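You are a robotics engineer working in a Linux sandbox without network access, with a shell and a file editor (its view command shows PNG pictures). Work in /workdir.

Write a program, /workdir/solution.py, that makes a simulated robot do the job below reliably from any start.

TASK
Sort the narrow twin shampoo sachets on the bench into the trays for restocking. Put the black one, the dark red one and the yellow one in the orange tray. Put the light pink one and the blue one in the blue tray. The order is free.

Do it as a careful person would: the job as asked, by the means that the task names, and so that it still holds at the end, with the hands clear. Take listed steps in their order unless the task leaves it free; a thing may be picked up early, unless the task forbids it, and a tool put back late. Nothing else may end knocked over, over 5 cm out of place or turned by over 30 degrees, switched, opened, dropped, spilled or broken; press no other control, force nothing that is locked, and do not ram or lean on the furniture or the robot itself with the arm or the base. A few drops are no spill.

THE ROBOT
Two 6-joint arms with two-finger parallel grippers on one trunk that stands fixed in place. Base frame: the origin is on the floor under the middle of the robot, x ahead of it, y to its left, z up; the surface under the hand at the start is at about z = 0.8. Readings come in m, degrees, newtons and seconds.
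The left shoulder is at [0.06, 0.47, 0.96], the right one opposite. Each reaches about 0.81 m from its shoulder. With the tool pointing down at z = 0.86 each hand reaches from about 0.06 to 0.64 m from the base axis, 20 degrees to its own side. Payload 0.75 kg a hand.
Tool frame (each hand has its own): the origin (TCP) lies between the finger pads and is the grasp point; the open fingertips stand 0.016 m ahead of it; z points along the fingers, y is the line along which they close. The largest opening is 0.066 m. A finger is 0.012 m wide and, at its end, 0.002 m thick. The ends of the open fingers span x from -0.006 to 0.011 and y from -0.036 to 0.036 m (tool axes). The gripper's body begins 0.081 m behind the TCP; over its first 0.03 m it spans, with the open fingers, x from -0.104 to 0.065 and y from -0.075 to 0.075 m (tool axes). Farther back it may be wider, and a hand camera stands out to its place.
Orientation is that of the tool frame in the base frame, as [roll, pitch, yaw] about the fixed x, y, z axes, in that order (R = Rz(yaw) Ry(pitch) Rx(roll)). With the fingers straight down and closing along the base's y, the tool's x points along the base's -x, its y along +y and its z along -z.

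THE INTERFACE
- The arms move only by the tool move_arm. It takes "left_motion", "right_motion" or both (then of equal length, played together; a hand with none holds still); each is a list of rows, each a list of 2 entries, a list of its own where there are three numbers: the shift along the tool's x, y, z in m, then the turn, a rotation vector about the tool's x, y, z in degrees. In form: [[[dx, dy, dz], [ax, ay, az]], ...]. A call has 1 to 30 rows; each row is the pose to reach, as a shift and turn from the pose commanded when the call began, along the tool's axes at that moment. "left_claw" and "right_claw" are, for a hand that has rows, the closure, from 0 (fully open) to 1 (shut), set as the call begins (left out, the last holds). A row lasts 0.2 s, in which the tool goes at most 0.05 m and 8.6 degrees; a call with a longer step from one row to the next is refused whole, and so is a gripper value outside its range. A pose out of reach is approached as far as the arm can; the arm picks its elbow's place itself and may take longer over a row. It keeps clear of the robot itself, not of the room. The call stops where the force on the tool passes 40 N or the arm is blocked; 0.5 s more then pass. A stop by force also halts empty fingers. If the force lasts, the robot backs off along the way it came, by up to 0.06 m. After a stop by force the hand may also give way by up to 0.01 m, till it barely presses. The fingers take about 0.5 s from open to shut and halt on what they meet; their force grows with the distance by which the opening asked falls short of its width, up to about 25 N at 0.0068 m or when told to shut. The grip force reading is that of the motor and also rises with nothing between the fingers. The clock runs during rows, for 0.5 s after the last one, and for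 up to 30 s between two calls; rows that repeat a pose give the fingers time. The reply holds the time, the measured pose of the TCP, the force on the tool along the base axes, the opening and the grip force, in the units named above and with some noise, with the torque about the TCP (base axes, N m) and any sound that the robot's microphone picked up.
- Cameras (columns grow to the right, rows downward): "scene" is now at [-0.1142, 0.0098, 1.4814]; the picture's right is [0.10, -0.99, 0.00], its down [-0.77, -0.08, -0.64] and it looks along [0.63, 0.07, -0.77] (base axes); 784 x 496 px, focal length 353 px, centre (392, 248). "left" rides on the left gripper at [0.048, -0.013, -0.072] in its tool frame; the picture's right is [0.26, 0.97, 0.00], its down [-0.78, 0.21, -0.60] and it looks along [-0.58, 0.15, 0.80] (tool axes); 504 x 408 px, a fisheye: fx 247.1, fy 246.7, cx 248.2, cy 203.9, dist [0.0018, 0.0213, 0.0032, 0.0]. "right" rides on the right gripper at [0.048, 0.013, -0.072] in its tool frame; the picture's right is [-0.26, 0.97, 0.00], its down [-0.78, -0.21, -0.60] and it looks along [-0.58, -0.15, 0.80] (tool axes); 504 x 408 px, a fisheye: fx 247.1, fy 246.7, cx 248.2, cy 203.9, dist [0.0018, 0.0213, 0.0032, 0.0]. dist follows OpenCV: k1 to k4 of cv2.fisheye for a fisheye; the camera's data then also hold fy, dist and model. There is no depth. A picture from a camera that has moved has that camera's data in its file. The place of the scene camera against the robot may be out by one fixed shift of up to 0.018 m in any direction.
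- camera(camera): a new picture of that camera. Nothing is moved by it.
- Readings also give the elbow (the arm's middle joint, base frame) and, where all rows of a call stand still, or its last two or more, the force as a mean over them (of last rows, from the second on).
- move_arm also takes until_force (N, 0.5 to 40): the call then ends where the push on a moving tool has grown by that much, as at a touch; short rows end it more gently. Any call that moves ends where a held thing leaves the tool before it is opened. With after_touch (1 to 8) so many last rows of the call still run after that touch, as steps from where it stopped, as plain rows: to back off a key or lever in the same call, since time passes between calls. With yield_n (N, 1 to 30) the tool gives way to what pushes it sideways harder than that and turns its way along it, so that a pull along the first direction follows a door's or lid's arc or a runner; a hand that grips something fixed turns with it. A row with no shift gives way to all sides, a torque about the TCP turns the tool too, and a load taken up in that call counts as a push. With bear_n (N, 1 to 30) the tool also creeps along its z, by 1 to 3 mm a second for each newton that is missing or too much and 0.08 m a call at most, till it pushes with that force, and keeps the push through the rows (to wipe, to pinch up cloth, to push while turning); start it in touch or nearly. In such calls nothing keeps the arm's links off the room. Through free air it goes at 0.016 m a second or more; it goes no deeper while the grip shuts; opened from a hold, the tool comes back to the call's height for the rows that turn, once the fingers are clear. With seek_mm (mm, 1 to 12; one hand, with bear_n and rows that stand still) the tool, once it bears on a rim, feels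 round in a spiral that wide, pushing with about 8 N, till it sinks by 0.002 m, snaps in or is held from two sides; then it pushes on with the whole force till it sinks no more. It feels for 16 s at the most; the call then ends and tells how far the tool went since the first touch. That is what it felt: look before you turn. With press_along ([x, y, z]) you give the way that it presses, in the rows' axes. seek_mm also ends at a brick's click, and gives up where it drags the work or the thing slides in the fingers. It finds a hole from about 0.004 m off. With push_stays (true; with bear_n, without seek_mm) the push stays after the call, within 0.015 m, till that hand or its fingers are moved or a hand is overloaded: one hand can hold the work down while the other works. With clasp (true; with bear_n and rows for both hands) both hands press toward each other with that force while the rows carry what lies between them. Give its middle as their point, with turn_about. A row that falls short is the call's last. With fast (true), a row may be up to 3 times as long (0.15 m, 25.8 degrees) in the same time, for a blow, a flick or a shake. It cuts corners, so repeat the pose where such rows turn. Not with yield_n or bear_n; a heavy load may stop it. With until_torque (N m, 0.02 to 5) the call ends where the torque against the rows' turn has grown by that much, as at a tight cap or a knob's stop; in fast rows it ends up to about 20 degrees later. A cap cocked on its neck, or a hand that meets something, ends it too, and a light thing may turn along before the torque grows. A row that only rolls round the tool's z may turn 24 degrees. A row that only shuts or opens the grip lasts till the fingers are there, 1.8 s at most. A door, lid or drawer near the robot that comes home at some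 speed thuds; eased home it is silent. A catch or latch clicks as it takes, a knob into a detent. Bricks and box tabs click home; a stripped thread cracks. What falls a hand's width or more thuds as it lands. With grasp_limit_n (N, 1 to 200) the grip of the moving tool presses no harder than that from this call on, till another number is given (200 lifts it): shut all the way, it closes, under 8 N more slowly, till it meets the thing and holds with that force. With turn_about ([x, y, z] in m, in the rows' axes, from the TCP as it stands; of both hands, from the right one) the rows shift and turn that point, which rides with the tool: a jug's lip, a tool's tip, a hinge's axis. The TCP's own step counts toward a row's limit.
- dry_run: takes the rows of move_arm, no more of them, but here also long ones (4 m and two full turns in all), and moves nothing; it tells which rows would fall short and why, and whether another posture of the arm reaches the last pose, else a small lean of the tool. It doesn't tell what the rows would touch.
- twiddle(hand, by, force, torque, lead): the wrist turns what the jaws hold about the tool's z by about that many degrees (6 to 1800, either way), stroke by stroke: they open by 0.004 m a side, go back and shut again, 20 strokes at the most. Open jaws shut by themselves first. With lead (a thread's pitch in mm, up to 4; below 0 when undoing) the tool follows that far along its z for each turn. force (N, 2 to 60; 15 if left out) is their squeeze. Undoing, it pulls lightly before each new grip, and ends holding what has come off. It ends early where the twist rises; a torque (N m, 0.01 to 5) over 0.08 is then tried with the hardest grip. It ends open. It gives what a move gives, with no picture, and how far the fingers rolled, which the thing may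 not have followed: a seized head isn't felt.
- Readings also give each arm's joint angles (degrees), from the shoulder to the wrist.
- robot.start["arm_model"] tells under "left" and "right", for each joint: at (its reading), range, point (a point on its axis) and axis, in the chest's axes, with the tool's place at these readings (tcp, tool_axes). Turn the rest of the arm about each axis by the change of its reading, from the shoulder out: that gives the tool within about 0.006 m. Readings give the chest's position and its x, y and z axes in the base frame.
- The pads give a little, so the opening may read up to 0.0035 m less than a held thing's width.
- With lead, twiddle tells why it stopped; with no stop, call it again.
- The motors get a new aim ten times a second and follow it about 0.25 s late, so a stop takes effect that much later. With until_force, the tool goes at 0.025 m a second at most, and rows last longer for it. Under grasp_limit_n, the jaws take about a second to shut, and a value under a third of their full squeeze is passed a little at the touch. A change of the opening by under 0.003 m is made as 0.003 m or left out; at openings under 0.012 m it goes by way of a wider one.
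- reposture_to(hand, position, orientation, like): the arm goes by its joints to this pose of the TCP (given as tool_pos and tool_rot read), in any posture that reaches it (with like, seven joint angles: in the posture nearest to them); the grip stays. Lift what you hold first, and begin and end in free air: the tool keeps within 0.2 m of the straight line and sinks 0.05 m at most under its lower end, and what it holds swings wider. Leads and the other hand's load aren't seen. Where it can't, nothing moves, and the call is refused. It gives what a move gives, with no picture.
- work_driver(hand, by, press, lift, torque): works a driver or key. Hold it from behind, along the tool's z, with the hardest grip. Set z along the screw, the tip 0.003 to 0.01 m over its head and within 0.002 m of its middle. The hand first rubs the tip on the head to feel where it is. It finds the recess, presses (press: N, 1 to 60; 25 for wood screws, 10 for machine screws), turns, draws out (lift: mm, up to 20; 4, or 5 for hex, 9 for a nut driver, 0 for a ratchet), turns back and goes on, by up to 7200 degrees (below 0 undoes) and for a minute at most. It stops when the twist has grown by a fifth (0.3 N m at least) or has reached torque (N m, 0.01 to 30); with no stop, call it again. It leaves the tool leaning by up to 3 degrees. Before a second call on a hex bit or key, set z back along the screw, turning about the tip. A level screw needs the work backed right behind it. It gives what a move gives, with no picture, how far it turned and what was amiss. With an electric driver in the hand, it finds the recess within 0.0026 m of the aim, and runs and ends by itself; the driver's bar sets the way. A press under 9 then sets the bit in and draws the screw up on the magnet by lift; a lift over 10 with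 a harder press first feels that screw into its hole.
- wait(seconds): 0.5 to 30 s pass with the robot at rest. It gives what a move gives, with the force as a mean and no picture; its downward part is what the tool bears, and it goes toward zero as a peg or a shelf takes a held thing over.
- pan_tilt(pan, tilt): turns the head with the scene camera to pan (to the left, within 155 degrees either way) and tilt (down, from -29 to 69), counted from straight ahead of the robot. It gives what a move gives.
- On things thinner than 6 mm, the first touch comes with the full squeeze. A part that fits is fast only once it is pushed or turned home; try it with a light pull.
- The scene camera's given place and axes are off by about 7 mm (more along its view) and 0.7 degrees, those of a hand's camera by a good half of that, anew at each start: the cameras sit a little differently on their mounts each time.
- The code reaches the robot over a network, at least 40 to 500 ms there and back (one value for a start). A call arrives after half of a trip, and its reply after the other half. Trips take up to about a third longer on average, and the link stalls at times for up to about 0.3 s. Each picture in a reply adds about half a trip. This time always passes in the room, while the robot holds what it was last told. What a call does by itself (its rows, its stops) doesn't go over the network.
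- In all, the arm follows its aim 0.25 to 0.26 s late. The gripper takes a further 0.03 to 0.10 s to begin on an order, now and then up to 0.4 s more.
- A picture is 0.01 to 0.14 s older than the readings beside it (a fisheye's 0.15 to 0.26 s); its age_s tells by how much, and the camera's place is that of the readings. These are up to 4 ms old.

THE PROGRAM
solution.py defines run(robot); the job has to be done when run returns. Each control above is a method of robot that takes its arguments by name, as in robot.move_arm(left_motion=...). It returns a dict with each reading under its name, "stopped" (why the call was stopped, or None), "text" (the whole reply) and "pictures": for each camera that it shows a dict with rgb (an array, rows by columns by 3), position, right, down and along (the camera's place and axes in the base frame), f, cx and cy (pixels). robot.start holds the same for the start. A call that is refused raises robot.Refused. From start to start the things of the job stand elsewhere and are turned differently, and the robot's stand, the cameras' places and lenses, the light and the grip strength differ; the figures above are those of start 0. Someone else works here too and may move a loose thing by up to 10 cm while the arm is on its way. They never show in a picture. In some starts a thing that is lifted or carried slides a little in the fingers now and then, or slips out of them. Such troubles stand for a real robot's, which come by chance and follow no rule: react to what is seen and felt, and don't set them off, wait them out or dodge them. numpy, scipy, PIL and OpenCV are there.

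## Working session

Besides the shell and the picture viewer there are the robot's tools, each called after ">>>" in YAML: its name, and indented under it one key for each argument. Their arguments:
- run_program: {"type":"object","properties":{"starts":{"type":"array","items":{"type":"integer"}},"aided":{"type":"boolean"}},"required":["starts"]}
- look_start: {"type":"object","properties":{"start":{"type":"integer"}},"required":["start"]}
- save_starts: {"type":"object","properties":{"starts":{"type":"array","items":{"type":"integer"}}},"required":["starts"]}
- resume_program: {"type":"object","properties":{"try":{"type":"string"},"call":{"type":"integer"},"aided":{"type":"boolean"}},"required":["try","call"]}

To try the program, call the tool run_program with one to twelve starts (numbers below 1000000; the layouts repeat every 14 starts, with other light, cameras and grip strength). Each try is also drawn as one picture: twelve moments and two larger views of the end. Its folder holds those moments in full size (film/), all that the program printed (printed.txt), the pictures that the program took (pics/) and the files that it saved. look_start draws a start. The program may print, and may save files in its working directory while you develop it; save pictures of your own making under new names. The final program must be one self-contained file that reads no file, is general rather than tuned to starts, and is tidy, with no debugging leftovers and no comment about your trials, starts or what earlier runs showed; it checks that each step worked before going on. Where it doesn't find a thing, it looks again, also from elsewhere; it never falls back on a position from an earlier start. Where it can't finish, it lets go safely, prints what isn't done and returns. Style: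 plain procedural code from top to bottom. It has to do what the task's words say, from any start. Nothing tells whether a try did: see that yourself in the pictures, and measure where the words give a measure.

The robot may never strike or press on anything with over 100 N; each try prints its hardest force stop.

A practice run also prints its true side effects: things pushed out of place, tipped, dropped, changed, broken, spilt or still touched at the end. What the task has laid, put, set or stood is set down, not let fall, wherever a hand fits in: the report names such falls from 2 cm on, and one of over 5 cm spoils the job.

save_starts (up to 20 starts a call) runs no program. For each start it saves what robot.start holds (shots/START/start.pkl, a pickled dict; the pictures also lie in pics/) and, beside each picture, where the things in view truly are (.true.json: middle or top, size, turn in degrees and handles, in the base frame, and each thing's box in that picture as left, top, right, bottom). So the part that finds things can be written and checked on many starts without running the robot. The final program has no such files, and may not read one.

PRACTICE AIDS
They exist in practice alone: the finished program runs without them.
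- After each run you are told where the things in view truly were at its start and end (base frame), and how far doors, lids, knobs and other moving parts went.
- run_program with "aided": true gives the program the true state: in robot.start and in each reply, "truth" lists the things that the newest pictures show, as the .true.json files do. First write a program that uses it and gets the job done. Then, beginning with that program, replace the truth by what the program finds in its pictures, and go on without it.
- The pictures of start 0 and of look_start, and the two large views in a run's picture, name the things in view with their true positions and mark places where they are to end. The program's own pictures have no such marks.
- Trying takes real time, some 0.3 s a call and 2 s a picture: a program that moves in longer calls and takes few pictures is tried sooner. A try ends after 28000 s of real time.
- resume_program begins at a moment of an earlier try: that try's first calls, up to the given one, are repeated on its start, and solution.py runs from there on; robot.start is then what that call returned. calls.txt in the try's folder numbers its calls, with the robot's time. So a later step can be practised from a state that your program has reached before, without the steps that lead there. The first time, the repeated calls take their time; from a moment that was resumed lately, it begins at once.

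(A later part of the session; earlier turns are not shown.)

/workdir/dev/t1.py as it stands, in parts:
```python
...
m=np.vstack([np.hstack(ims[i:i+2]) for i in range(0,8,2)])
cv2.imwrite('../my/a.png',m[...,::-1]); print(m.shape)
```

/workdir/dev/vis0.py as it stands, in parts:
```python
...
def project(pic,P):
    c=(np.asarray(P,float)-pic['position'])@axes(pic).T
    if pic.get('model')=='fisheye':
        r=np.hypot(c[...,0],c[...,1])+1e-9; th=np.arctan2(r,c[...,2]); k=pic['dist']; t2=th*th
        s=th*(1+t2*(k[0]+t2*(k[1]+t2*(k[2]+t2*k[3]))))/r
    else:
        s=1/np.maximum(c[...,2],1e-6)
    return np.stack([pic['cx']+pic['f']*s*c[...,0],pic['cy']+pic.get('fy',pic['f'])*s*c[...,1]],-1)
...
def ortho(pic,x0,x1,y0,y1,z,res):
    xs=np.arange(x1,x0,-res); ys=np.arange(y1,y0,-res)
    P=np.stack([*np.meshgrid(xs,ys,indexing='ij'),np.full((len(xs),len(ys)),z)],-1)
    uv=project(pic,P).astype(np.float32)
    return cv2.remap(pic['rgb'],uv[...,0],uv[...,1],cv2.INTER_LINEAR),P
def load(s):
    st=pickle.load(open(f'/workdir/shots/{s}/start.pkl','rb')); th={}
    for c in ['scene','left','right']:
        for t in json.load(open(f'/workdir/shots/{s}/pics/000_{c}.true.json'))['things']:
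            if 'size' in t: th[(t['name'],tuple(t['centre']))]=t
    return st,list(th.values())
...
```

View /workdir/my/a.png

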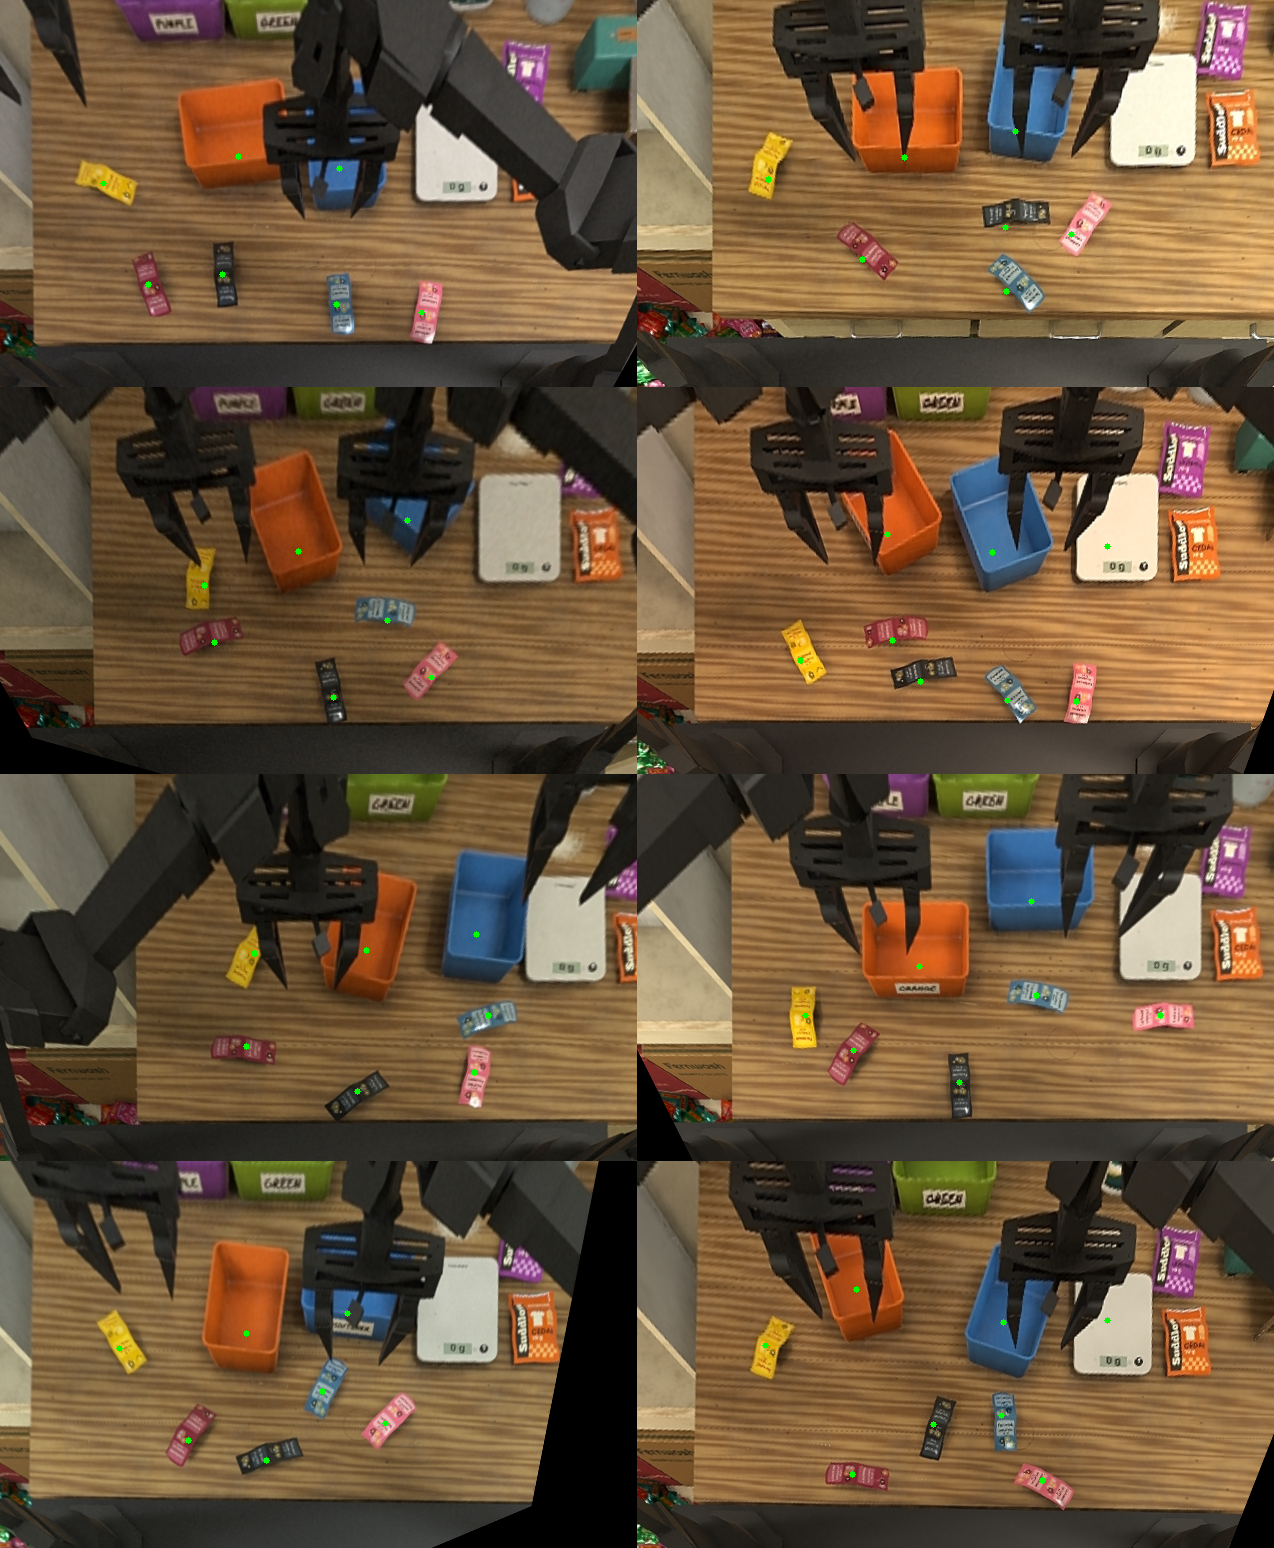

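```bash
cd /workdir/dev; cat > lib1.py <<'EOF'
import numpy as np, cv2, pickle, time
from scipy.spatial.transform import Rotation as Rot
np.set_printoptions(precision=4, suppress=True, linewidth=200)
class S: pass
def pose_of(r, hand):
    return np.array(r[hand+'_tool_pos']), Rot.from_euler('xyz', r[hand+'_tool_rot'], degrees=True).as_matrix()
def frame(yaw, lean=(0,0)):
    a=np.radians(yaw); x=np.array([np.cos(a),np.sin(a),0]); z=np.array([0,0,-1.])
    return Rot.from_rotvec([lean[1],-lean[0],0],degrees=True).as_matrix()@np.column_stack([x,np.cross(z,x),z])
def unframe(R):
    z=R[:,2]; h=np.hypot(z[0],z[1]); lean=z[:2]/max(h,1e-9)*np.degrees(np.arctan2(h,-z[2]))
    x=Rot.from_rotvec([-lean[1],lean[0],0],degrees=True).apply(R[:,0])
    return np.degrees(np.arctan2(x[1],x[0])),lean
def wrap(a): return (a+180)%360-180
SH={'left':np.array([0.06,0.47,0.96]),'right':np.array([0.06,-0.47,0.96])}
def heading(hand,p,R):
    w=p-0.2*R[:,2]-SH[hand]; return np.degrees(np.arctan2(w[1],w[0]))
def path(hand,p0,R0,p1,R1,step=0.035,turn=7.0):
    y0,l0=unframe(R0); y1,l1=unframe(R1); h0=heading(hand,p0,R0); h1=heading(hand,p1,R1)
    dy=wrap(y1-h1-180)-wrap(y0-h0-180)+wrap(h1-h0)
    n=int(max(1,np.ceil(np.linalg.norm(p1-p0)/step),np.ceil(np.hypot(dy,np.linalg.norm(l1-l0))/turn)))
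    return [(p0+(p1-p0)*t,frame(y0+dy*t,l0+(l1-l0)*t)) for t in np.arange(1,n+1)/n]
def go(robot,st,hand,p,R,hold=0,step=0.035,quiet=False,**kw):
    p=np.array(p,float); p0,R0=pose_of(st.r,hand)
    way=path(hand,p0,R0,p,R,step); way+=[way[-1]]*hold
    for i in range(0,len(way),30):
        rows=[[list(R0.T@(q-p0)),list(Rot.from_matrix(R0.T@Q).as_rotvec(degrees=True))] for q,Q in way[i:i+30]]
        st.r=robot.move_arm(**{hand+'_motion':rows},**kw); st.log.append(st.r)
        p0,R0=way[min(i+29,len(way)-1)]
    p1,R1=pose_of(st.r,hand)
    if not quiet: print('go',hand,p,'err',((p1-p)*1000).round(1),'rot',Rot.from_matrix(R1@R.T).as_rotvec(degrees=True).round(1),'F',st.r[hand+'_wrist_force'],'open',st.r[hand+'_opening'],st.r[hand+'_finger_force'],'stop',(st.r['stopped'] or '')[:20],'t',st.r['time_s'])
    return p1-p
def settle(robot,st,hand,p,R,tol=0.002,n=4):
    for i in range(n):
        if np.abs(go(robot,st,hand,p,R,quiet=True)).max()<tol: break
    print('settled',hand,i+1,((pose_of(st.r,hand)[0]-p)*1000).round(1))
def claw(robot,st,hand,opening,n=4,**kw):
    st.r=robot.move_arm(**{hand+'_motion':[[[0,0,0],[0,0,0]]]*n,hand+'_claw':float(np.clip(1-opening/0.066,0,1))},**kw); st.log.append(st.r)
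    print('claw',opening,st.r[hand+'_opening'],st.r[hand+'_finger_force'],st.r[hand+'_tool_pos'],st.r['time_s'])
def cam(robot,st,c,tag='',near=None):
    r=robot.camera(camera=c); r['tag']=tag; r['state']={k:v for k,v in st.r.items() if k not in('pictures','truth','text')}; st.log.append(r)
    if near is not None:
        ts=[t for t in r['truth'] if t['name'].startswith('shampoo') and np.hypot(*(np.array(t['centre'][:2])-near[:2]))<0.07]
        print('   pic',tag,[{k:v for k,v in t.items() if k in('centre','corners','top_z')} for t in ts])
    return r
EOF
cat > e2.py <<'EOF'
def run(robot):
    st=S(); st.r=robot.start; st.log=[robot.start]; T=time.time()
    go(robot,st,'left',[0.22,0.47,1.13],frame(180))
    go(robot,st,'right',[0.22,-0.47,1.13],frame(180))
    cam(robot,st,'scene','clear')
    tests=[('right',(0.263,-0.227),170,0,0.030),('right',(0.281,-0.04),185,0,0.015),('left',(0.346,0.211),183,0,0.0),('left',(0.325,0.374),197,-22,0.006),('left',(0.546,0.472),247,0,0.040)]
    last=None
    for hand,c,yaw,pitch,op in tests:
        if last and last!=hand: go(robot,st,last,[0.22,SH[last][1],1.13],frame(180))
        last=hand
        c=np.array(c); R=frame(yaw,pitch*np.array([np.cos(np.radians(yaw)),np.sin(np.radians(yaw))]))
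        print('=====',hand,c,op,time.time()-T)
        for rep in range(2):
            if rep==0:
                settle(robot,st,hand,[*c,0.95],R); cam(robot,st,hand,'high')
            settle(robot,st,hand,[*c,0.86],R); cam(robot,st,hand,'low')
            go(robot,st,hand,[*c,0.80],R,until_force=4)
            cam(robot,st,hand,'touch',c)
            claw(robot,st,hand,op)
            go(robot,st,hand,[*c,0.92],R)
            go(robot,st,hand,[c[0]+0.04,c[1]+0.1,0.92],frame(yaw-30)); go(robot,st,hand,[*c,0.92],R)
            r=cam(robot,st,hand,'held',c)
            go(robot,st,hand,[*c,0.83],R)
            go(robot,st,hand,[*c,0.80],R,until_force=4)
            claw(robot,st,hand,0.066)
            go(robot,st,hand,[*c,0.93],R)
            r=cam(robot,st,hand,'released',c)
            ts=[t for t in r['truth'] if t['name'].startswith('shampoo') and np.hypot(*(np.array(t['centre'][:2])-c))<0.07]
            if ts: c=np.array(ts[0]['centre'][:2])
    pickle.dump(st.log,open('log.pkl','wb'))
EOF
cat lib1.py e2.py > ../solution.py
```

```text
(no output)
```

>>> run_program:
  starts: [0]
  aided: true

```text
start 0: the program ran to its end; ended at 205 s after 175 calls; force stops 0; side effects: none; picture: runs/003_start0/film.png
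truly, at the start (base frame, m): shampoo twin sachet middle [0.281, -0.04, 0.808], turned 95.0 degrees; softener tray middle [0.579, -0.046, 0.83], turned 3.0 degrees; shampoo twin sachet middle [0.325, 0.374, 0.809], turned 107.0 degrees; orange powder tray middle [0.605, 0.175, 0.83], turned 97.0 degrees; shampoo twin sachet middle [0.263, -0.227, 0.808], turned 80.0 degrees; shampoo twin sachet middle [0.346, 0.211, 0.809], turned 93.0 degrees; shampoo twin sachet middle [0.546, 0.472, 0.808], turned -23.0 degrees
truly, at the end (base frame, m): shampoo twin sachet middle [0.284, -0.095, 0.804]; softener tray middle [0.579, -0.046, 0.83], turned 3.0 degrees; shampoo twin sachet middle [0.324, 0.375, 0.804]; orange powder tray middle [0.605, 0.175, 0.83], turned 97.0 degrees; shampoo twin sachet middle [0.25, -0.271, 0.803]; shampoo twin sachet middle [0.349, 0.167, 0.804]; shampoo twin sachet middle [0.476, 0.487, 0.803]; left bench drawer middle [0.407, 0.313, 0.664], slid to 0.0 (shut 0.0, open 0.33)
truly, parts that move: kitchen scale tare button slides from 0 (shut) to 2 (open) mm: -0 at the start, -0 to -0 on the way, -0 at the end; middle bench drawer slides from 0 (shut) to 330 (open) mm: -0 at the start, -0 to -0 on the way, -0 at the end; left bench drawer slides from 0 (shut) to 330 (open) mm: 0 at the start, 0 to 0 on the way, 0 at the end
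5 21.2] rot [-0.1 -2.2 -0.1] F [-24.5, -4.9, -5.8] open 0.04 0.1 stop  t 179.6
go left [0.546 0.472 0.92 ] err [  1.    4.4 -14.2] rot [-0.1  1.7 -0.3] F [23.5, 0.9, 0.0] open 0.04 0.0 stop  t 181.2
   pic held [{'centre': [0.512, 0.475, 0.804], 'corners': [[0.552, 0.532, 0.804], [0.506, 0.545, 0.802], [0.471, 0.417, 0.801], [0.517, 0.404, 0.802]], 'top_z': 0.81}]
go left [0.546 0.472 0.83 ] err [ 4.6 -0.5 20.3] rot [ 0.1 -2.1  0.5] F [4.7, 0.7, 5.2] open 0.04 0.0 stop  t 182.5
go left [0.546 0.472 0.8  ] err [ 2.2 -1.1 17.8] rot [ 0.  -1.2  0.1] F [6.5, 0.0, -1.0] open 0.0398 0.2 stop stopped in row 2 (le t 184.9
claw 0.066 0.0657 0.1 [0.5454, 0.4709, 0.818] 186.5
go left [0.546 0.472 0.93 ] err [ -2.4  -0.9 -15. ] rot [-0.   1.5  0.2] F [-1.4, -1.4, -8.2] open 0.0657 0.1 stop  t 187.9
   pic released [{'centre': [0.494, 0.482, 0.803], 'corners': [[0.541, 0.533, 0.804], [0.497, 0.552, 0.802], [0.445, 0.43, 0.802], [0.49, 0.411, 0.802]], 'top_z': 0.809}]
settled left 4 [0.  0.2 2.4]
go left [0.494 0.482 0.8  ] err [ 1.1  1.6 58.5] rot [ 0.4 -0.7 -0. ] F [5.8, 0.5, -3.2] open 0.0657 0.0 stop stopped in row 1 (le t 193.0
   pic touch [{'centre': [0.494, 0.482, 0.803], 'corners': [[0.541, 0.533, 0.804], [0.497, 0.552, 0.802], [0.445, 0.43, 0.802], [0.49, 0.411, 0.802]], 'top_z': 0.809}]
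claw 0.04 0.0398 0.0 [0.4931, 0.4837, 0.8583] 194.7
go left [0.494 0.482 0.92 ] err [ -2.4   0.9 -10.1] rot [-0.   1.2  0.2] F [-1.9, -0.6, -8.9] open 0.0398 0.1 stop  t 195.7
go left [0.534 0.582 0.92 ] err [ 1.1 -2.6 16.5] rot [-0.2 -1.7  0.1] F [-18.8, -5.1, -5.3] open 0.0398 0.0 stop  t 197.3
go left [0.494 0.482 0.92 ] err [  2.2   4.6 -10.1] rot [ 0.   1.6 -0.2] F [19.1, 1.6, -0.4] open 0.0398 0.1 stop  t 198.9
   pic held [{'centre': [0.494, 0.482, 0.803], 'corners': [[0.541, 0.533, 0.804], [0.497, 0.552, 0.802], [0.445, 0.43, 0.802], [0.49, 0.411, 0.802]], 'top_z': 0.809}]
go left [0.494 0.482 0.83 ] err [ 4.1 -0.6 16. ] rot [ 0.2 -2.3 -0. ] F [3.3, 1.1, 5.6] open 0.0398 0.1 stop  t 200.2
go left [0.494 0.482 0.8  ] err [ 0.2 -0.9 18.5] rot [ 0.1 -0.5 -0. ] F [1.2, -0.3, -3.4] open 0.0398 0.1 stop stopped in row 2 (le t 202.2
claw 0.066 0.0657 0.0 [0.4925, 0.481, 0.8188] 203.8
go left [0.494 0.482 0.93 ] err [ -2.7  -0.9 -10. ] rot [-0.   1.2 -0. ] F [-1.0, -1.0, -8.5] open 0.0658 0.2 stop  t 205.2
   pic released [{'centre': [0.476, 0.487, 0.803], 'corners': [[0.525, 0.537, 0.803], [0.482, 0.557, 0.802], [0.426, 0.437, 0.802], [0.469, 0.416, 0.802]], 'top_z': 0.809}]
```

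```bash
cd /workdir; d=$(ls -d runs/* | tail -1); echo $d; grep -vE '^go .*stop  t' $d/printed.txt | cut -c1-230
```

```text
runs/003_start0
===== right [ 0.263 -0.227] 0.03 7.0105345249176025
settled right 2 [ 1.1  1.1 -1.1]
settled right 2 [-0.1  0.3 -1.1]
go right [ 0.263 -0.227  0.8  ] err [-0.5 -0.4 18.2] rot [ 0.1  0.1 -0. ] F [-1.3, -1.2, -1.1] open 0.0659 0.1 stop stopped in row 2 (ri t 13.5
   pic touch [{'centre': [0.263, -0.227, 0.808]}]
claw 0.03 0.0301 1.2 [0.2625, -0.2274, 0.8184] 15.2
   pic held [{'centre': [0.26, -0.233, 0.804], 'corners': [[0.33, -0.22, 0.801], [0.199, -0.198, 0.801], [0.191, -0.246, 0.8], [0.322, -0.267, 0.801]], 'top_z': 0.808}]
go right [ 0.263 -0.227  0.8  ] err [ 3.1  2.3 20. ] rot [ 1.  -1.   0.3] F [-0.9, -0.6, -3.1] open 0.0295 0.1 stop stopped in row 2 (ri t 22.8
claw 0.066 0.0652 0.1 [0.266, -0.2237, 0.8209] 24.4
   pic released [{'centre': [0.256, -0.253, 0.803], 'corners': [[0.325, -0.234, 0.801], [0.192, -0.222, 0.8], [0.187, -0.271, 0.8], [0.32, -0.282, 0.802]], 'top_z': 0.808}]
settled right 2 [-0.5 -0.3 -1.4]
go right [ 0.256 -0.253  0.8  ] err [ 0.3 -0.1 17.9] rot [ 0.2 -0.1 -0.1] F [-0.5, -0.6, 0.9] open 0.0657 0.5 stop stopped in row 2 (ri t 30.5
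   pic touch [{'centre': [0.256, -0.253, 0.803], 'corners': [[0.325, -0.234, 0.801], [0.192, -0.222, 0.8], [0.187, -0.271, 0.8], [0.32, -0.282, 0.802]], 'top_z': 0.808}]
claw 0.03 0.0298 0.1 [0.2562, -0.2534, 0.818] 32.3
   pic held [{'centre': [0.254, -0.253, 0.804], 'corners': [[0.323, -0.237, 0.801], [0.191, -0.219, 0.8], [0.185, -0.268, 0.8], [0.316, -0.285, 0.802]], 'top_z': 0.808}]
go right [ 0.256 -0.253  0.8  ] err [ 2.6  2.3 19.9] rot [ 1.3 -1.   0.3] F [-0.2, 0.0, -3.2] open 0.0293 0.1 stop stopped in row 2 (ri t 39.8
claw 0.066 0.0652 0.1 [0.2587, -0.2478, 0.8206] 41.4
   pic released [{'centre': [0.25, -0.271, 0.803], 'corners': [[0.315, -0.295, 0.802], [0.317, -0.247, 0.801], [0.184, -0.244, 0.799], [0.183, -0.293, 0.8]], 'top_z': 0.808}]
===== right [ 0.281 -0.04 ] 0.015 71.33774399757385
settled right 3 [ 0.5  1.2 -0.3]
settled right 1 [-0.9  1.1  1.8]
go right [ 0.281 -0.04   0.8  ] err [-1.4  0.8 19.8] rot [ 0.1  0.2 -0.2] F [-1.9, -4.0, 0.4] open 0.0659 0.1 stop stopped in row 2 (ri t 50.7
   pic touch [{'centre': [0.281, -0.04, 0.808]}]
claw 0.015 0.0153 0.5 [0.2797, -0.0389, 0.8199] 52.6
   pic held [{'centre': [0.279, -0.029, 0.887], 'corners': [[0.346, -0.034, 0.873], [0.337, 0.005, 0.878], [0.214, -0.028, 0.889], [0.215, -0.05, 0.889]], 'top_z': 0.904}]
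go right [ 0.281 -0.04   0.8  ] err [ 1.   1.  20.8] rot [ 0.9 -0.3  0.2] F [-2.6, -5.3, -0.8] open 0.015 0.0 stop stopped in row 2 (ri t 60.7
claw 0.066 0.0657 0.1 [0.2812, -0.0384, 0.8217] 63.0
   pic released [{'centre': [0.285, -0.066, 0.804], 'corners': [[0.354, -0.08, 0.802], [0.348, -0.032, 0.801], [0.216, -0.051, 0.801], [0.222, -0.099, 0.802]], 'top_z': 0.809}]
settled right 2 [ 0.1 -0.4 -0.5]
go right [ 0.285 -0.066  0.8  ] err [ 2.   1.6 55.2] rot [ 1.3 -0.8  0.3] F [-0.3, -0.5, -2.5] open 0.0657 0.1 stop stopped in row 1 (ri t 68.0
   pic touch [{'centre': [0.285, -0.066, 0.804], 'corners': [[0.354, -0.08, 0.802], [0.348, -0.032, 0.801], [0.216, -0.051, 0.801], [0.222, -0.099, 0.802]], 'top_z': 0.809}]
claw 0.015 0.0151 0.0 [0.2869, -0.0645, 0.8551] 70.0
   pic held [{'centre': [0.285, -0.066, 0.804], 'corners': [[0.354, -0.08, 0.802], [0.348, -0.032, 0.801], [0.216, -0.051, 0.801], [0.222, -0.099, 0.802]], 'top_z': 0.809}]
go right [ 0.285 -0.066  0.8  ] err [ 1.4  1.7 20.6] rot [ 1.  -0.5  0.1] F [-3.2, -5.0, 0.8] open 0.0153 0.2 stop stopped in row 2 (ri t 77.6
claw 0.066 0.0658 0.1 [0.286, -0.0631, 0.8218] 79.7
   pic released [{'centre': [0.284, -0.095, 0.804], 'corners': [[0.354, -0.089, 0.802], [0.335, -0.045, 0.801], [0.213, -0.099, 0.801], [0.233, -0.143, 0.801]], 'top_z': 0.809}]
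===== left [0.346 0.211] 0.0 146.43365025520325
settled left 2 [ 0.1 -1.  -0.4]
settled left 4 [-2.3  2.5 -4. ]
go left [0.346 0.211 0.8  ] err [ 0.1  0.4 54.3] rot [-0.   0.2  0.2] F [1.7, -2.1, -3.7] open 0.0659 0.1 stop stopped in row 1 (le t 93.3
   pic touch [{'centre': [0.346, 0.211, 0.809]}]
claw 0.0 0.0 20.1 [0.3459, 0.2127, 0.8544] 95.2
   pic held [{'centre': [0.346, 0.211, 0.809]}]
go left [0.346 0.211 0.8  ] err [ 3.9 -2.  19.4] rot [-0.2 -0.7 -0.2] F [1.5, -0.5, 0.4] open 0.0 19.5 stop stopped in row 2 (le t 102.4
claw 0.066 0.0659 0.0 [0.3487, 0.2085, 0.8203] 104.2
   pic released [{'centre': [0.345, 0.187, 0.803], 'corners': [[0.417, 0.206, 0.802], [0.274, 0.21, 0.801], [0.273, 0.167, 0.802], [0.416, 0.163, 0.802]], 'top_z': 0.808}]
settled left 2 [ 1.  -1.5 -0.3]
go left [0.345 0.187 0.8  ] err [-0.5 -1.2 18.6] rot [-0.3  0.1 -0.2] F [-3.0, 1.6, 0.4] open 0.0657 0.0 stop stopped in row 2 (le t 110.3
   pic touch [{'centre': [0.345, 0.187, 0.803], 'corners': [[0.417, 0.206, 0.802], [0.274, 0.21, 0.801], [0.273, 0.167, 0.802], [0.416, 0.163, 0.802]], 'top_z': 0.808}]
claw 0.0 0.0021 4.9 [0.3443, 0.1853, 0.8195] 116.6
   pic held [{'centre': [0.346, 0.19, 0.914], 'corners': [[0.419, 0.196, 0.92], [0.399, 0.232, 0.923], [0.279, 0.184, 0.899], [0.289, 0.165, 0.883]], 'top_z': 0.931}]
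go left [0.345 0.187 0.8  ] err [ 1.7 -1.4 20.1] rot [ 0.1 -0.2 -0.1] F [-5.2, 5.1, -0.9] open 0.002 4.1 stop stopped in row 2 (le t 124.0
claw 0.066 0.0659 0.1 [0.3469, 0.1884, 0.8211] 125.8
   pic released [{'centre': [0.349, 0.167, 0.804], 'corners': [[0.422, 0.154, 0.803], [0.417, 0.197, 0.801], [0.275, 0.179, 0.804], [0.281, 0.136, 0.804]], 'top_z': 0.809}]
===== left [0.325 0.374] 0.006 239.4698326587677
settled left 4 [-0.6  1.1 -0.6]
settled left 2 [-0.3 -0.9 -1.7]
go left [0.325 0.374 0.8  ] err [ 1.6  0.7 17. ] rot [ 0.1 -0.5 -1.1] F [2.3, -0.4, -1.0] open 0.0659 0.1 stop stopped in row 2 (le t 136.5
   pic touch [{'centre': [0.327, 0.375, 0.803], 'corners': [[0.403, 0.373, 0.801], [0.389, 0.419, 0.801], [0.251, 0.378, 0.801], [0.265, 0.332, 0.801]], 'top_z': 0.807}]
claw 0.006 0.0067 1.8 [0.3259, 0.3753, 0.8172] 137.9
   pic held [{'centre': [0.339, 0.367, 0.905], 'corners': [[0.41, 0.363, 0.909], [0.399, 0.41, 0.901], [0.267, 0.361, 0.893], [0.285, 0.321, 0.904]], 'top_z': 0.915}]
go left [0.325 0.374 0.8  ] err [ 2.2 -2.3 18.1] rot [-0.6 -1.2 -0.2] F [1.5, -0.9, -3.3] open 0.0069 1.6 stop stopped in row 2 (le t 145.8
claw 0.066 0.0658 0.0 [0.3274, 0.371, 0.8186] 147.6
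   pic released [{'centre': [0.324, 0.378, 0.804], 'corners': [[0.398, 0.364, 0.802], [0.392, 0.411, 0.801], [0.25, 0.394, 0.801], [0.256, 0.347, 0.801]], 'top_z': 0.81}]
settled left 2 [ 0.3  0.8 -0.9]
go left [0.324 0.378 0.8  ] err [ 1.9 -0.5 18. ] rot [ 0.2 -0.3 -1.2] F [3.8, -1.5, -2.6] open 0.0659 0.0 stop stopped in row 2 (le t 153.7
   pic touch [{'centre': [0.325, 0.378, 0.804], 'corners': [[0.399, 0.364, 0.802], [0.393, 0.411, 0.801], [0.251, 0.394, 0.801], [0.257, 0.347, 0.801]], 'top_z': 0.81}]
claw 0.006 0.0059 1.0 [0.325, 0.3789, 0.8181] 155.6
   pic held [{'centre': [0.336, 0.371, 0.904], 'corners': [[0.406, 0.37, 0.9], [0.395, 0.412, 0.902], [0.266, 0.356, 0.893], [0.279, 0.331, 0.893]], 'top_z': 0.916}]
go left [0.324 0.378 0.8  ] err [ 3.1 -2.6 18.1] rot [-0.5 -1.3 -0.4] F [1.1, 0.0, 0.0] open 0.0057 1.3 stop stopped in row 2 (le t 163.7
claw 0.066 0.0659 0.0 [0.3271, 0.3752, 0.8186] 165.5
   pic released [{'centre': [0.324, 0.375, 0.804], 'corners': [[0.398, 0.362, 0.802], [0.391, 0.409, 0.801], [0.25, 0.389, 0.801], [0.257, 0.342, 0.801]], 'top_z': 0.81}]
===== left [0.546 0.472] 0.04 337.95228338241577
settled left 2 [ 0.6 -1.   1. ]
settled left 2 [-0.2  1.8 -1.8]
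go left [0.546 0.472 0.8  ] err [ 1.4  1.3 16.1] rot [0.1 0.1 0. ] F [3.7, 0.5, 1.3] open 0.0659 0.1 stop stopped in row 2 (le t 175.1
   pic touch [{'centre': [0.546, 0.472, 0.808]}]
claw 0.04 0.04 0.5 [0.5468, 0.4735, 0.8166] 176.8
   pic held [{'centre': [0.512, 0.475, 0.804], 'corners': [[0.552, 0.532, 0.804], [0.506, 0.545, 0.802], [0.471, 0.417, 0.801], [0.517, 0.404, 0.802]], 'top_z': 0.81}]
go left [0.546 0.472 0.8  ] err [ 2.2 -1.1 17.8] rot [ 0.  -1.2  0.1] F [6.5, 0.0, -1.0] open 0.0398 0.2 stop stopped in row 2 (le t 184.9
claw 0.066 0.0657 0.1 [0.5454, 0.4709, 0.818] 186.5
   pic released [{'centre': [0.494, 0.482, 0.803], 'corners': [[0.541, 0.533, 0.804], [0.497, 0.552, 0.802], [0.445, 0.43, 0.802], [0.49, 0.411, 0.802]], 'top_z': 0.809}]
settled left 4 [0.  0.2 2.4]
go left [0.494 0.482 0.8  ] err [ 1.1  1.6 58.5] rot [ 0.4 -0.7 -0. ] F [5.8, 0.5, -3.2] open 0.0657 0.0 stop stopped in row 1 (le t 193.0
   pic touch [{'centre': [0.494, 0.482, 0.803], 'corners': [[0.541, 0.533, 0.804], [0.497, 0.552, 0.802], [0.445, 0.43, 0.802], [0.49, 0.411, 0.802]], 'top_z': 0.809}]
claw 0.04 0.0398 0.0 [0.4931, 0.4837, 0.8583] 194.7
   pic held [{'centre': [0.494, 0.482, 0.803], 'corners': [[0.541, 0.533, 0.804], [0.497, 0.552, 0.802], [0.445, 0.43, 0.802], [0.49, 0.411, 0.802]], 'top_z': 0.809}]
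go left [0.494 0.482 0.8  ] err [ 0.2 -0.9 18.5] rot [ 0.1 -0.5 -0. ] F [1.2, -0.3, -3.4] open 0.0398 0.1 stop stopped in row 2 (le t 202.2
claw 0.066 0.0657 0.0 [0.4925, 0.481, 0.8188] 203.8
   pic released [{'centre': [0.476, 0.487, 0.803], 'corners': [[0.525, 0.537, 0.803], [0.482, 0.557, 0.802], [0.426, 0.437, 0.802], [0.469, 0.416, 0.802]], 'top_z': 0.809}]
```

```bash
cd /workdir; python3 - <<'EOF'
import pickle,cv2,numpy as np
L=pickle.load(open('runs/003_start0/log.pkl','rb'))
P=[r for r in L if 'tag' in r]
sel=[i for i,r in enumerate(P) if r['tag'] in('touch','held')]
print([(i,P[i]['tag']) for i in sel])
ims=[]
for i in [3,12,13,25,26,27,30,31,35,39,40,28]:
    r=P[i]; im=list(r['pictures'].values())[0]['rgb'].copy(); cv2.putText(im,f"{i} {r['tag']}",(5,395),0,0.7,(255,255,0),2); ims.append(cv2.resize(im,None,fx=0.75,fy=0.75,interpolation=cv2.INTER_AREA))
cv2.imwrite('my/a.png',np.vstack([np.hstack(ims[i:i+4]) for i in range(0,12,4)])[...,::-1])
EOF
```

```text
[(3, 'touch'), (4, 'held'), (7, 'touch'), (8, 'held'), (12, 'touch'), (13, 'held'), (16, 'touch'), (17, 'held'), (21, 'touch'), (22, 'held'), (25, 'touch'), (26, 'held'), (30, 'touch'), (31, 'held'), (34, 'touch'), (35, 'held'), (39, 'touch'), (40, 'held'), (43, 'touch'), (44, 'held')]
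```

View /workdir/my/a.png

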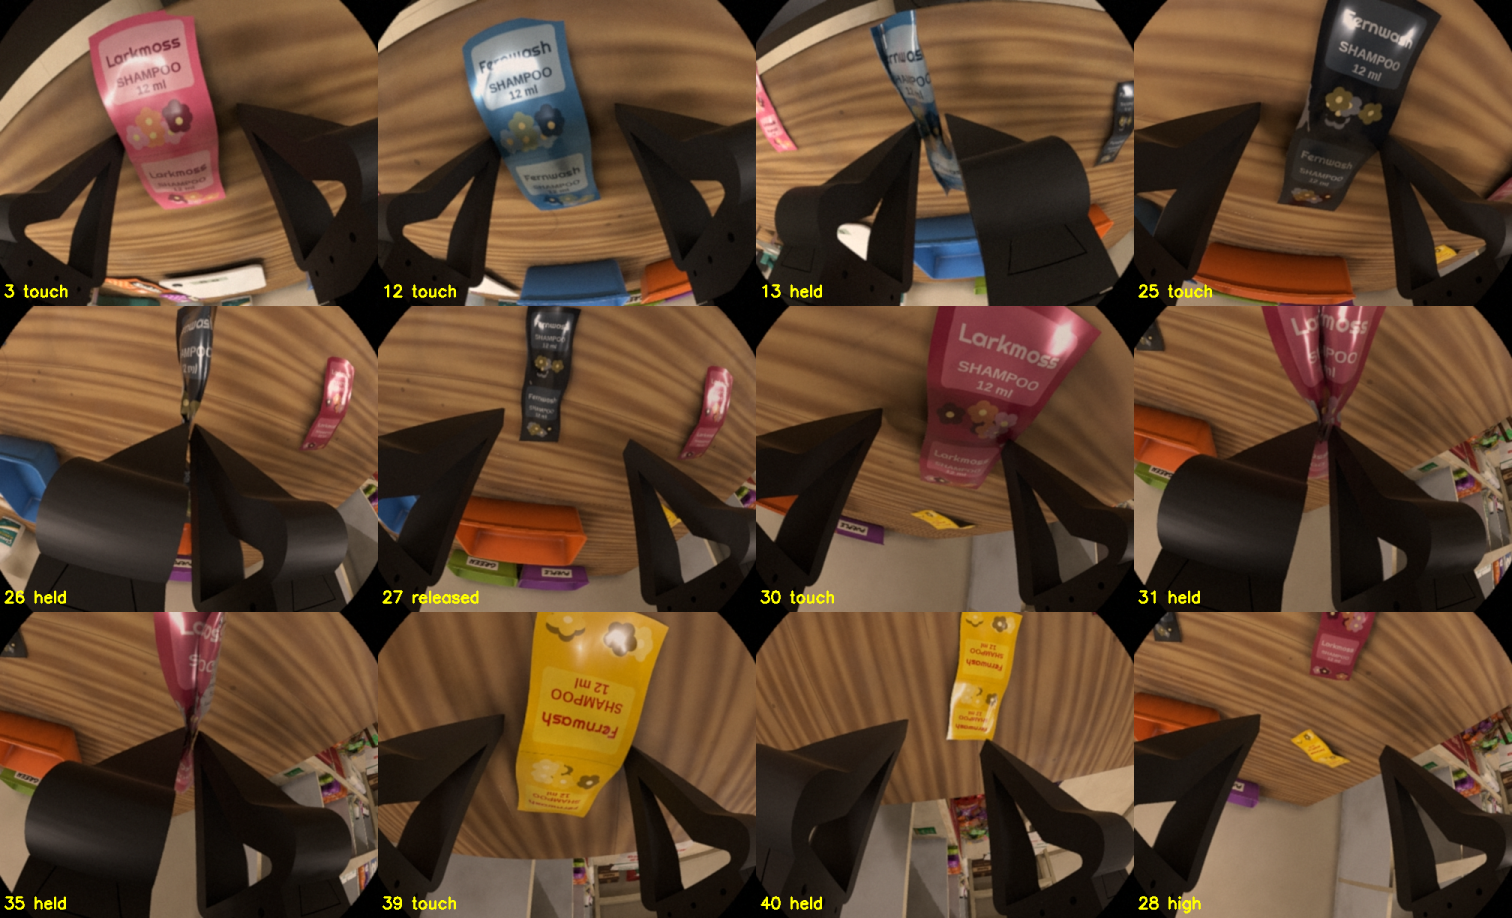

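```bash
cd /workdir/dev; cat > e3.py <<'EOF'
def run(robot):
    st=S(); st.r=robot.start; st.log=[robot.start]
    go(robot,st,'left',[0.22,0.47,1.13],frame(180))
    st.r=robot.pan_tilt(pan=0,tilt=45); print(st.r['head pan, tilt'],list(st.r.get('pictures',{})))
    C=robot.start['pictures']['scene']['position']; p=np.array([0.17,0.05,1.22])
    d=np.array([p[0]-C[0],0,p[2]-C[2]]); d/=np.linalg.norm(d); z=np.array([0,1.,0])
    for k,x in enumerate([-d,np.cross(z,d)]):
        R=np.column_stack([x,np.cross(z,x),z])
        st.r=robot.reposture_to(hand='right',position=list(p),orientation=list(Rot.from_matrix(R).as_euler('xyz',degrees=True)))
        print(st.r['right_tool_pos'],st.r['right_tool_rot'],st.r['right_joint angles'],st.r['time_s'])
        cam(robot,st,'scene',f'v{k}')
    pickle.dump(st.log,open('log.pkl','wb'))
EOF
cat lib1.py e3.py > ../solution.py
```

```text
(no output)
```

>>> run_program:
  starts: [3]
  aided: true

```text
start 3: the program ran to its end; ended at 11 s after 6 calls; force stops 0; side effects: none; picture: runs/004_start3/film.png
truly, at the start (base frame, m): shampoo twin sachet middle [0.303, -0.004, 0.808], turned -144.0 degrees; softener tray middle [0.53, -0.037, 0.83], turned -170.0 degrees; shampoo twin sachet middle [0.28, 0.165, 0.809], turned 146.0 degrees; orange powder tray middle [0.654, 0.173, 0.83], turned 15.0 degrees; shampoo twin sachet middle [0.369, -0.213, 0.808], turned -154.0 degrees; shampoo twin sachet middle [0.491, 0.137, 0.809], turned 0.0 degrees; shampoo twin sachet middle [0.471, 0.511, 0.808], turned 72.0 degrees; middle bench drawer middle [0.407, -0.18, 0.664], slid to -0.0 (shut 0.0, open 0.33)
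truly, at the end (base frame, m): shampoo twin sachet middle [0.303, -0.004, 0.808], turned -144.0 degrees; softener tray middle [0.53, -0.037, 0.83], turned -170.0 degrees; shampoo twin sachet middle [0.28, 0.165, 0.809], turned 146.0 degrees; orange powder tray middle [0.654, 0.173, 0.83], turned 15.0 degrees; shampoo twin sachet middle [0.369, -0.213, 0.808], turned -154.0 degrees; shampoo twin sachet middle [0.491, 0.137, 0.809], turned 0.0 degrees; shampoo twin sachet middle [0.471, 0.511, 0.808], turned 72.0 degrees
truly, parts that move: middle bench drawer slides from 0 (shut) to 330 (open) mm: -0 at the start, -0 to -0 on the way, -0 at the end
go left [0.22 0.47 1.13] err [ 3.1 -0.7 -1.8] rot [-0.5  0.2 -0.1] F [10.3, -0.8, 7.2] open 0.066 0.0 stop  t 2.4
[-0.1, 45.0] []
[0.1742, 0.0588, 1.2005] [93.0, -43.0, 177.9] [70.9, -1.2, 0.0, 101.4, 111.8, 20.6, 19.1] 7.2
[0.1732, 0.058, 1.1993] [93.5, 46.3, -177.5] [71.0, -1.4, 0.0, 101.7, 111.4, 20.4, -69.9] 10.3
```

```bash
cd /workdir/dev; cat > t2.py <<'EOF'
from vis0 import *
import glob
L=pickle.load(open(sorted(glob.glob('../runs/*'))[-1]+'/log.pkl','rb'))
ims=[]
for r in L:
    if 'tag' not in r: continue
    pic=r['pictures']['scene']; s=r['state']; p=np.array(s['right_tool_pos']); R=Rot.from_euler('xyz',s['right_tool_rot'],degrees=True).as_matrix()
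    ax=R[:,1] if r['tag']=='v0' else R[:,0]
    res=0.0004; zs=np.arange(-0.24,0.06,res); us=np.arange(-0.14,0.14,res)
    P=p+zs[:,None,None]*R[:,2]+us[None,:,None]*ax
    uv=project(pic,P).astype(np.float32); im=cv2.remap(pic['rgb'],uv[...,0],uv[...,1],cv2.INTER_CUBIC)
    im=(255*(im/255.)**0.6).astype(np.uint8)
    for z in np.arange(-0.24,0.06,0.02):
        y=int((z+0.24)/res); cv2.line(im,(0,y),(im.shape[1],y),(0,160,255),1); cv2.putText(im,f'{z*1000:.0f}',(0,y),0,0.45,(255,255,0),1)
    for u in np.arange(-0.14,0.14,0.02):
        x=int((u+0.14)/res); cv2.line(im,(x,0),(x,im.shape[0]),(0,160,255),1); cv2.putText(im,f'{u*1000:.0f}',(x,15),0,0.45,(255,255,0),1)
    ims.append(im)
cv2.imwrite('../my/a.png',np.hstack(ims)[...,::-1])
EOF
python3 t2.py
```

```text
(no output)
```

View /workdir/my/a.png

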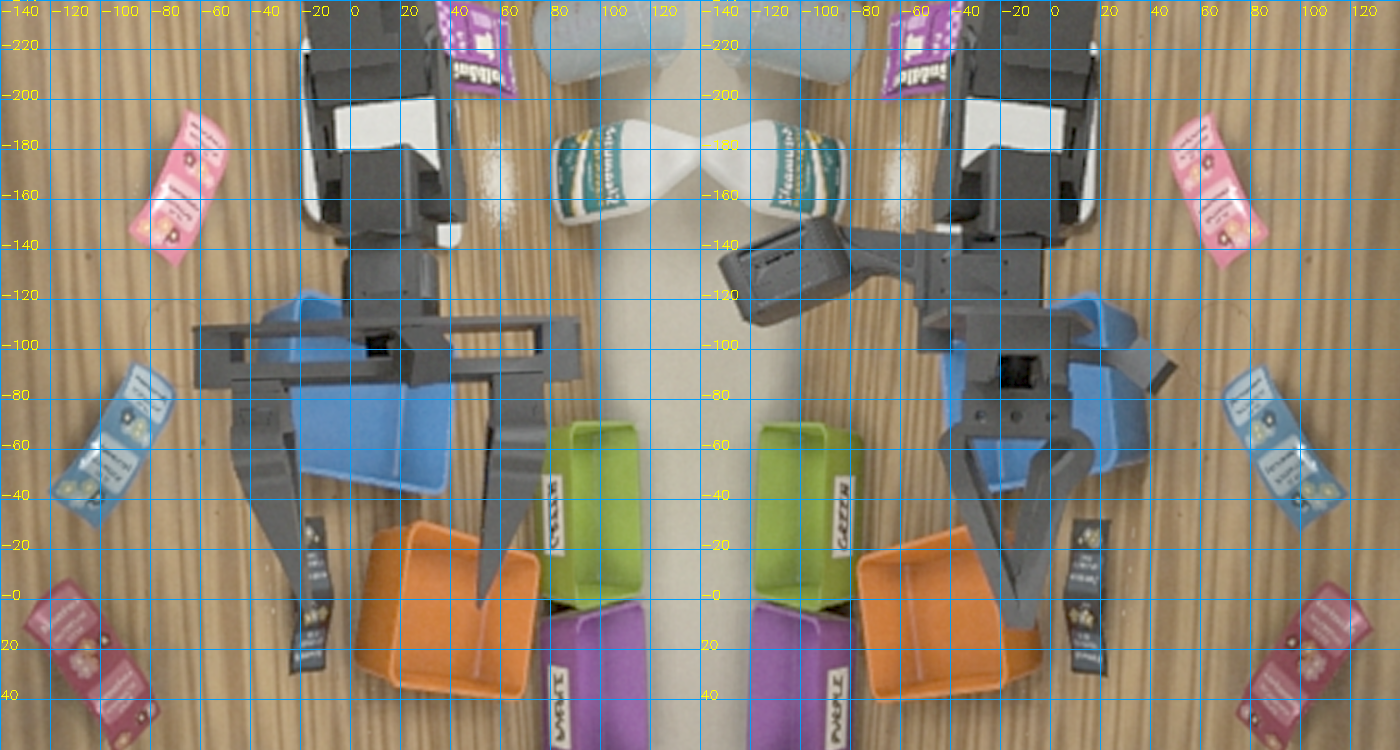

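```bash
cd /workdir/dev; cat > t3.py <<'EOF'
from vis0 import *
def feats(rgb):
    L=np.log(rgb.astype(np.float32)+8)
    return np.stack([L[...,0]-L[...,1],L[...,1]-L[...,2],L.mean(-1)],-1)
W=500
can=np.full((2,2,W,W+200,3),255,np.uint8)
for s in range(20):
    st,th=load(s)
    for ci,c in enumerate(['scene','left','right']):
        pic=st['pictures'][c]
        o,P=ortho(pic,0.22,0.72,-0.45,0.42,0.808,0.002)
        f=feats(o); ok=(f[...,2]>np.log(60))&(f[...,0]>0.05)&(f[...,1]>0.15)
        w=np.median(f[ok],0); 
        wm=ok&(np.abs(f[...,:2]-w[:2]).max(-1)<0.12)
        if s<20 and c!='right': print(s,c,w.round(2),f[wm].std(0).round(3),end=' | ' if c=='scene' else '\n')
        g=(f-w).reshape(-1,3); col=o.reshape(-1,3); idx=np.random.rand(len(g))<np.where(wm.ravel(),0.02,0.4)
        g=g[idx]; col=col[idx]
        X=np.clip((g[:,0]+0.9)*350,0,W+199).astype(int); Y=np.clip((1.2-g[:,1])*200,0,W-1).astype(int); Z=np.clip((1.0-g[:,2])*170,0,W-1).astype(int)
        can[min(ci,1),0,Y,X]=col; can[min(ci,1),1,Z,X]=col
for i in range(2):
  for j in range(2):
    im=can[i,j]
    for a in np.arange(-0.8,1.1,0.2): x=int((a+0.9)*350); cv2.line(im,(x,0),(x,W),(200,200,200),1); cv2.putText(im,f'{a:.1f}',(x,W-3),0,0.4,(0,0,0),1)
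    for b in np.arange(-1.8,1.3,0.2):
        y=int((1.2-b)*200) if j==0 else int((1.0-b)*170); cv2.line(im,(0,y),(W+200,y),(200,200,200),1); cv2.putText(im,f'{b:.1f}',(0,y),0,0.4,(0,0,0),1)
cv2.imwrite('../my/a.png',np.vstack([np.hstack(can[i]) for i in range(2)])[...,::-1])
EOF
python3 t3.py
```

```text
0 scene [0.27 0.39 4.63] [0.029 0.038 0.171] | 0 left [0.36 0.45 4.47] [0.028 0.039 0.147]
1 scene [0.31 0.41 4.52] [0.031 0.045 0.164] | 1 left [0.29 0.4  4.76] [0.033 0.04  0.165]
2 scene [0.28 0.48 4.72] [0.039 0.049 0.199] | 2 left [0.3  0.47 4.86] [0.034 0.04  0.177]
3 scene [0.24 0.38 4.64] [0.027 0.038 0.16 ] | 3 left [0.26 0.37 4.64] [0.032 0.043 0.146]
4 scene [0.28 0.46 4.37] [0.027 0.043 0.153] | 4 left [0.27 0.44 4.76] [0.03  0.04  0.175]
5 scene [0.35 0.49 4.69] [0.033 0.047 0.192] | 5 left [0.28 0.47 4.65] [0.033 0.041 0.165]
6 scene [0.31 0.44 4.51] [0.026 0.042 0.146] | 6 left [0.27 0.43 4.76] [0.03  0.039 0.161]
7 scene [0.26 0.47 4.44] [0.026 0.043 0.152] | 7 left [0.31 0.48 4.56] [0.029 0.04  0.137]
8 scene [0.27 0.4  4.65] [0.031 0.04  0.171] | 8 left [0.28 0.41 4.83] [0.032 0.043 0.159]
9 scene [0.28 0.46 4.66] [0.029 0.039 0.159] | 9 left [0.28 0.46 4.81] [0.03  0.04  0.177]
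10 scene [0.29 0.43 4.61] [0.03  0.04  0.161] | 10 left [0.28 0.43 4.77] [0.029 0.037 0.144]
11 scene [0.22 0.42 4.64] [0.029 0.037 0.148] | 11 left [0.22 0.4  4.9 ] [0.032 0.038 0.141]
12 scene [0.23 0.37 4.55] [0.025 0.038 0.162] | 12 left [0.2  0.34 4.69] [0.03  0.039 0.165]
13 scene [0.29 0.47 4.58] [0.031 0.046 0.158] | 13 left [0.25 0.44 4.78] [0.032 0.041 0.15 ]
14 scene [0.33 0.49 4.56] [0.03  0.043 0.15 ] | 14 left [0.27 0.46 4.69] [0.031 0.037 0.15 ]
15 scene [0.29 0.44 4.78] [0.032 0.042 0.177] | 15 left [0.31 0.42 4.61] [0.034 0.043 0.153]
16 scene [0.31 0.46 4.71] [0.036 0.043 0.189] | 16 left [0.29 0.43 4.79] [0.035 0.042 0.159]
17 scene [0.19 0.38 4.84] [0.03  0.038 0.171] | 17 left [0.26 0.44 4.82] [0.033 0.038 0.156]
18 scene [0.31 0.48 4.5 ] [0.029 0.039 0.143] | 18 left [0.26 0.48 4.73] [0.033 0.04  0.144]
19 scene [0.27 0.41 4.85] [0.032 0.039 0.179] | 19 left [0.26 0.38 4.87] [0.031 0.039 0.164]
```

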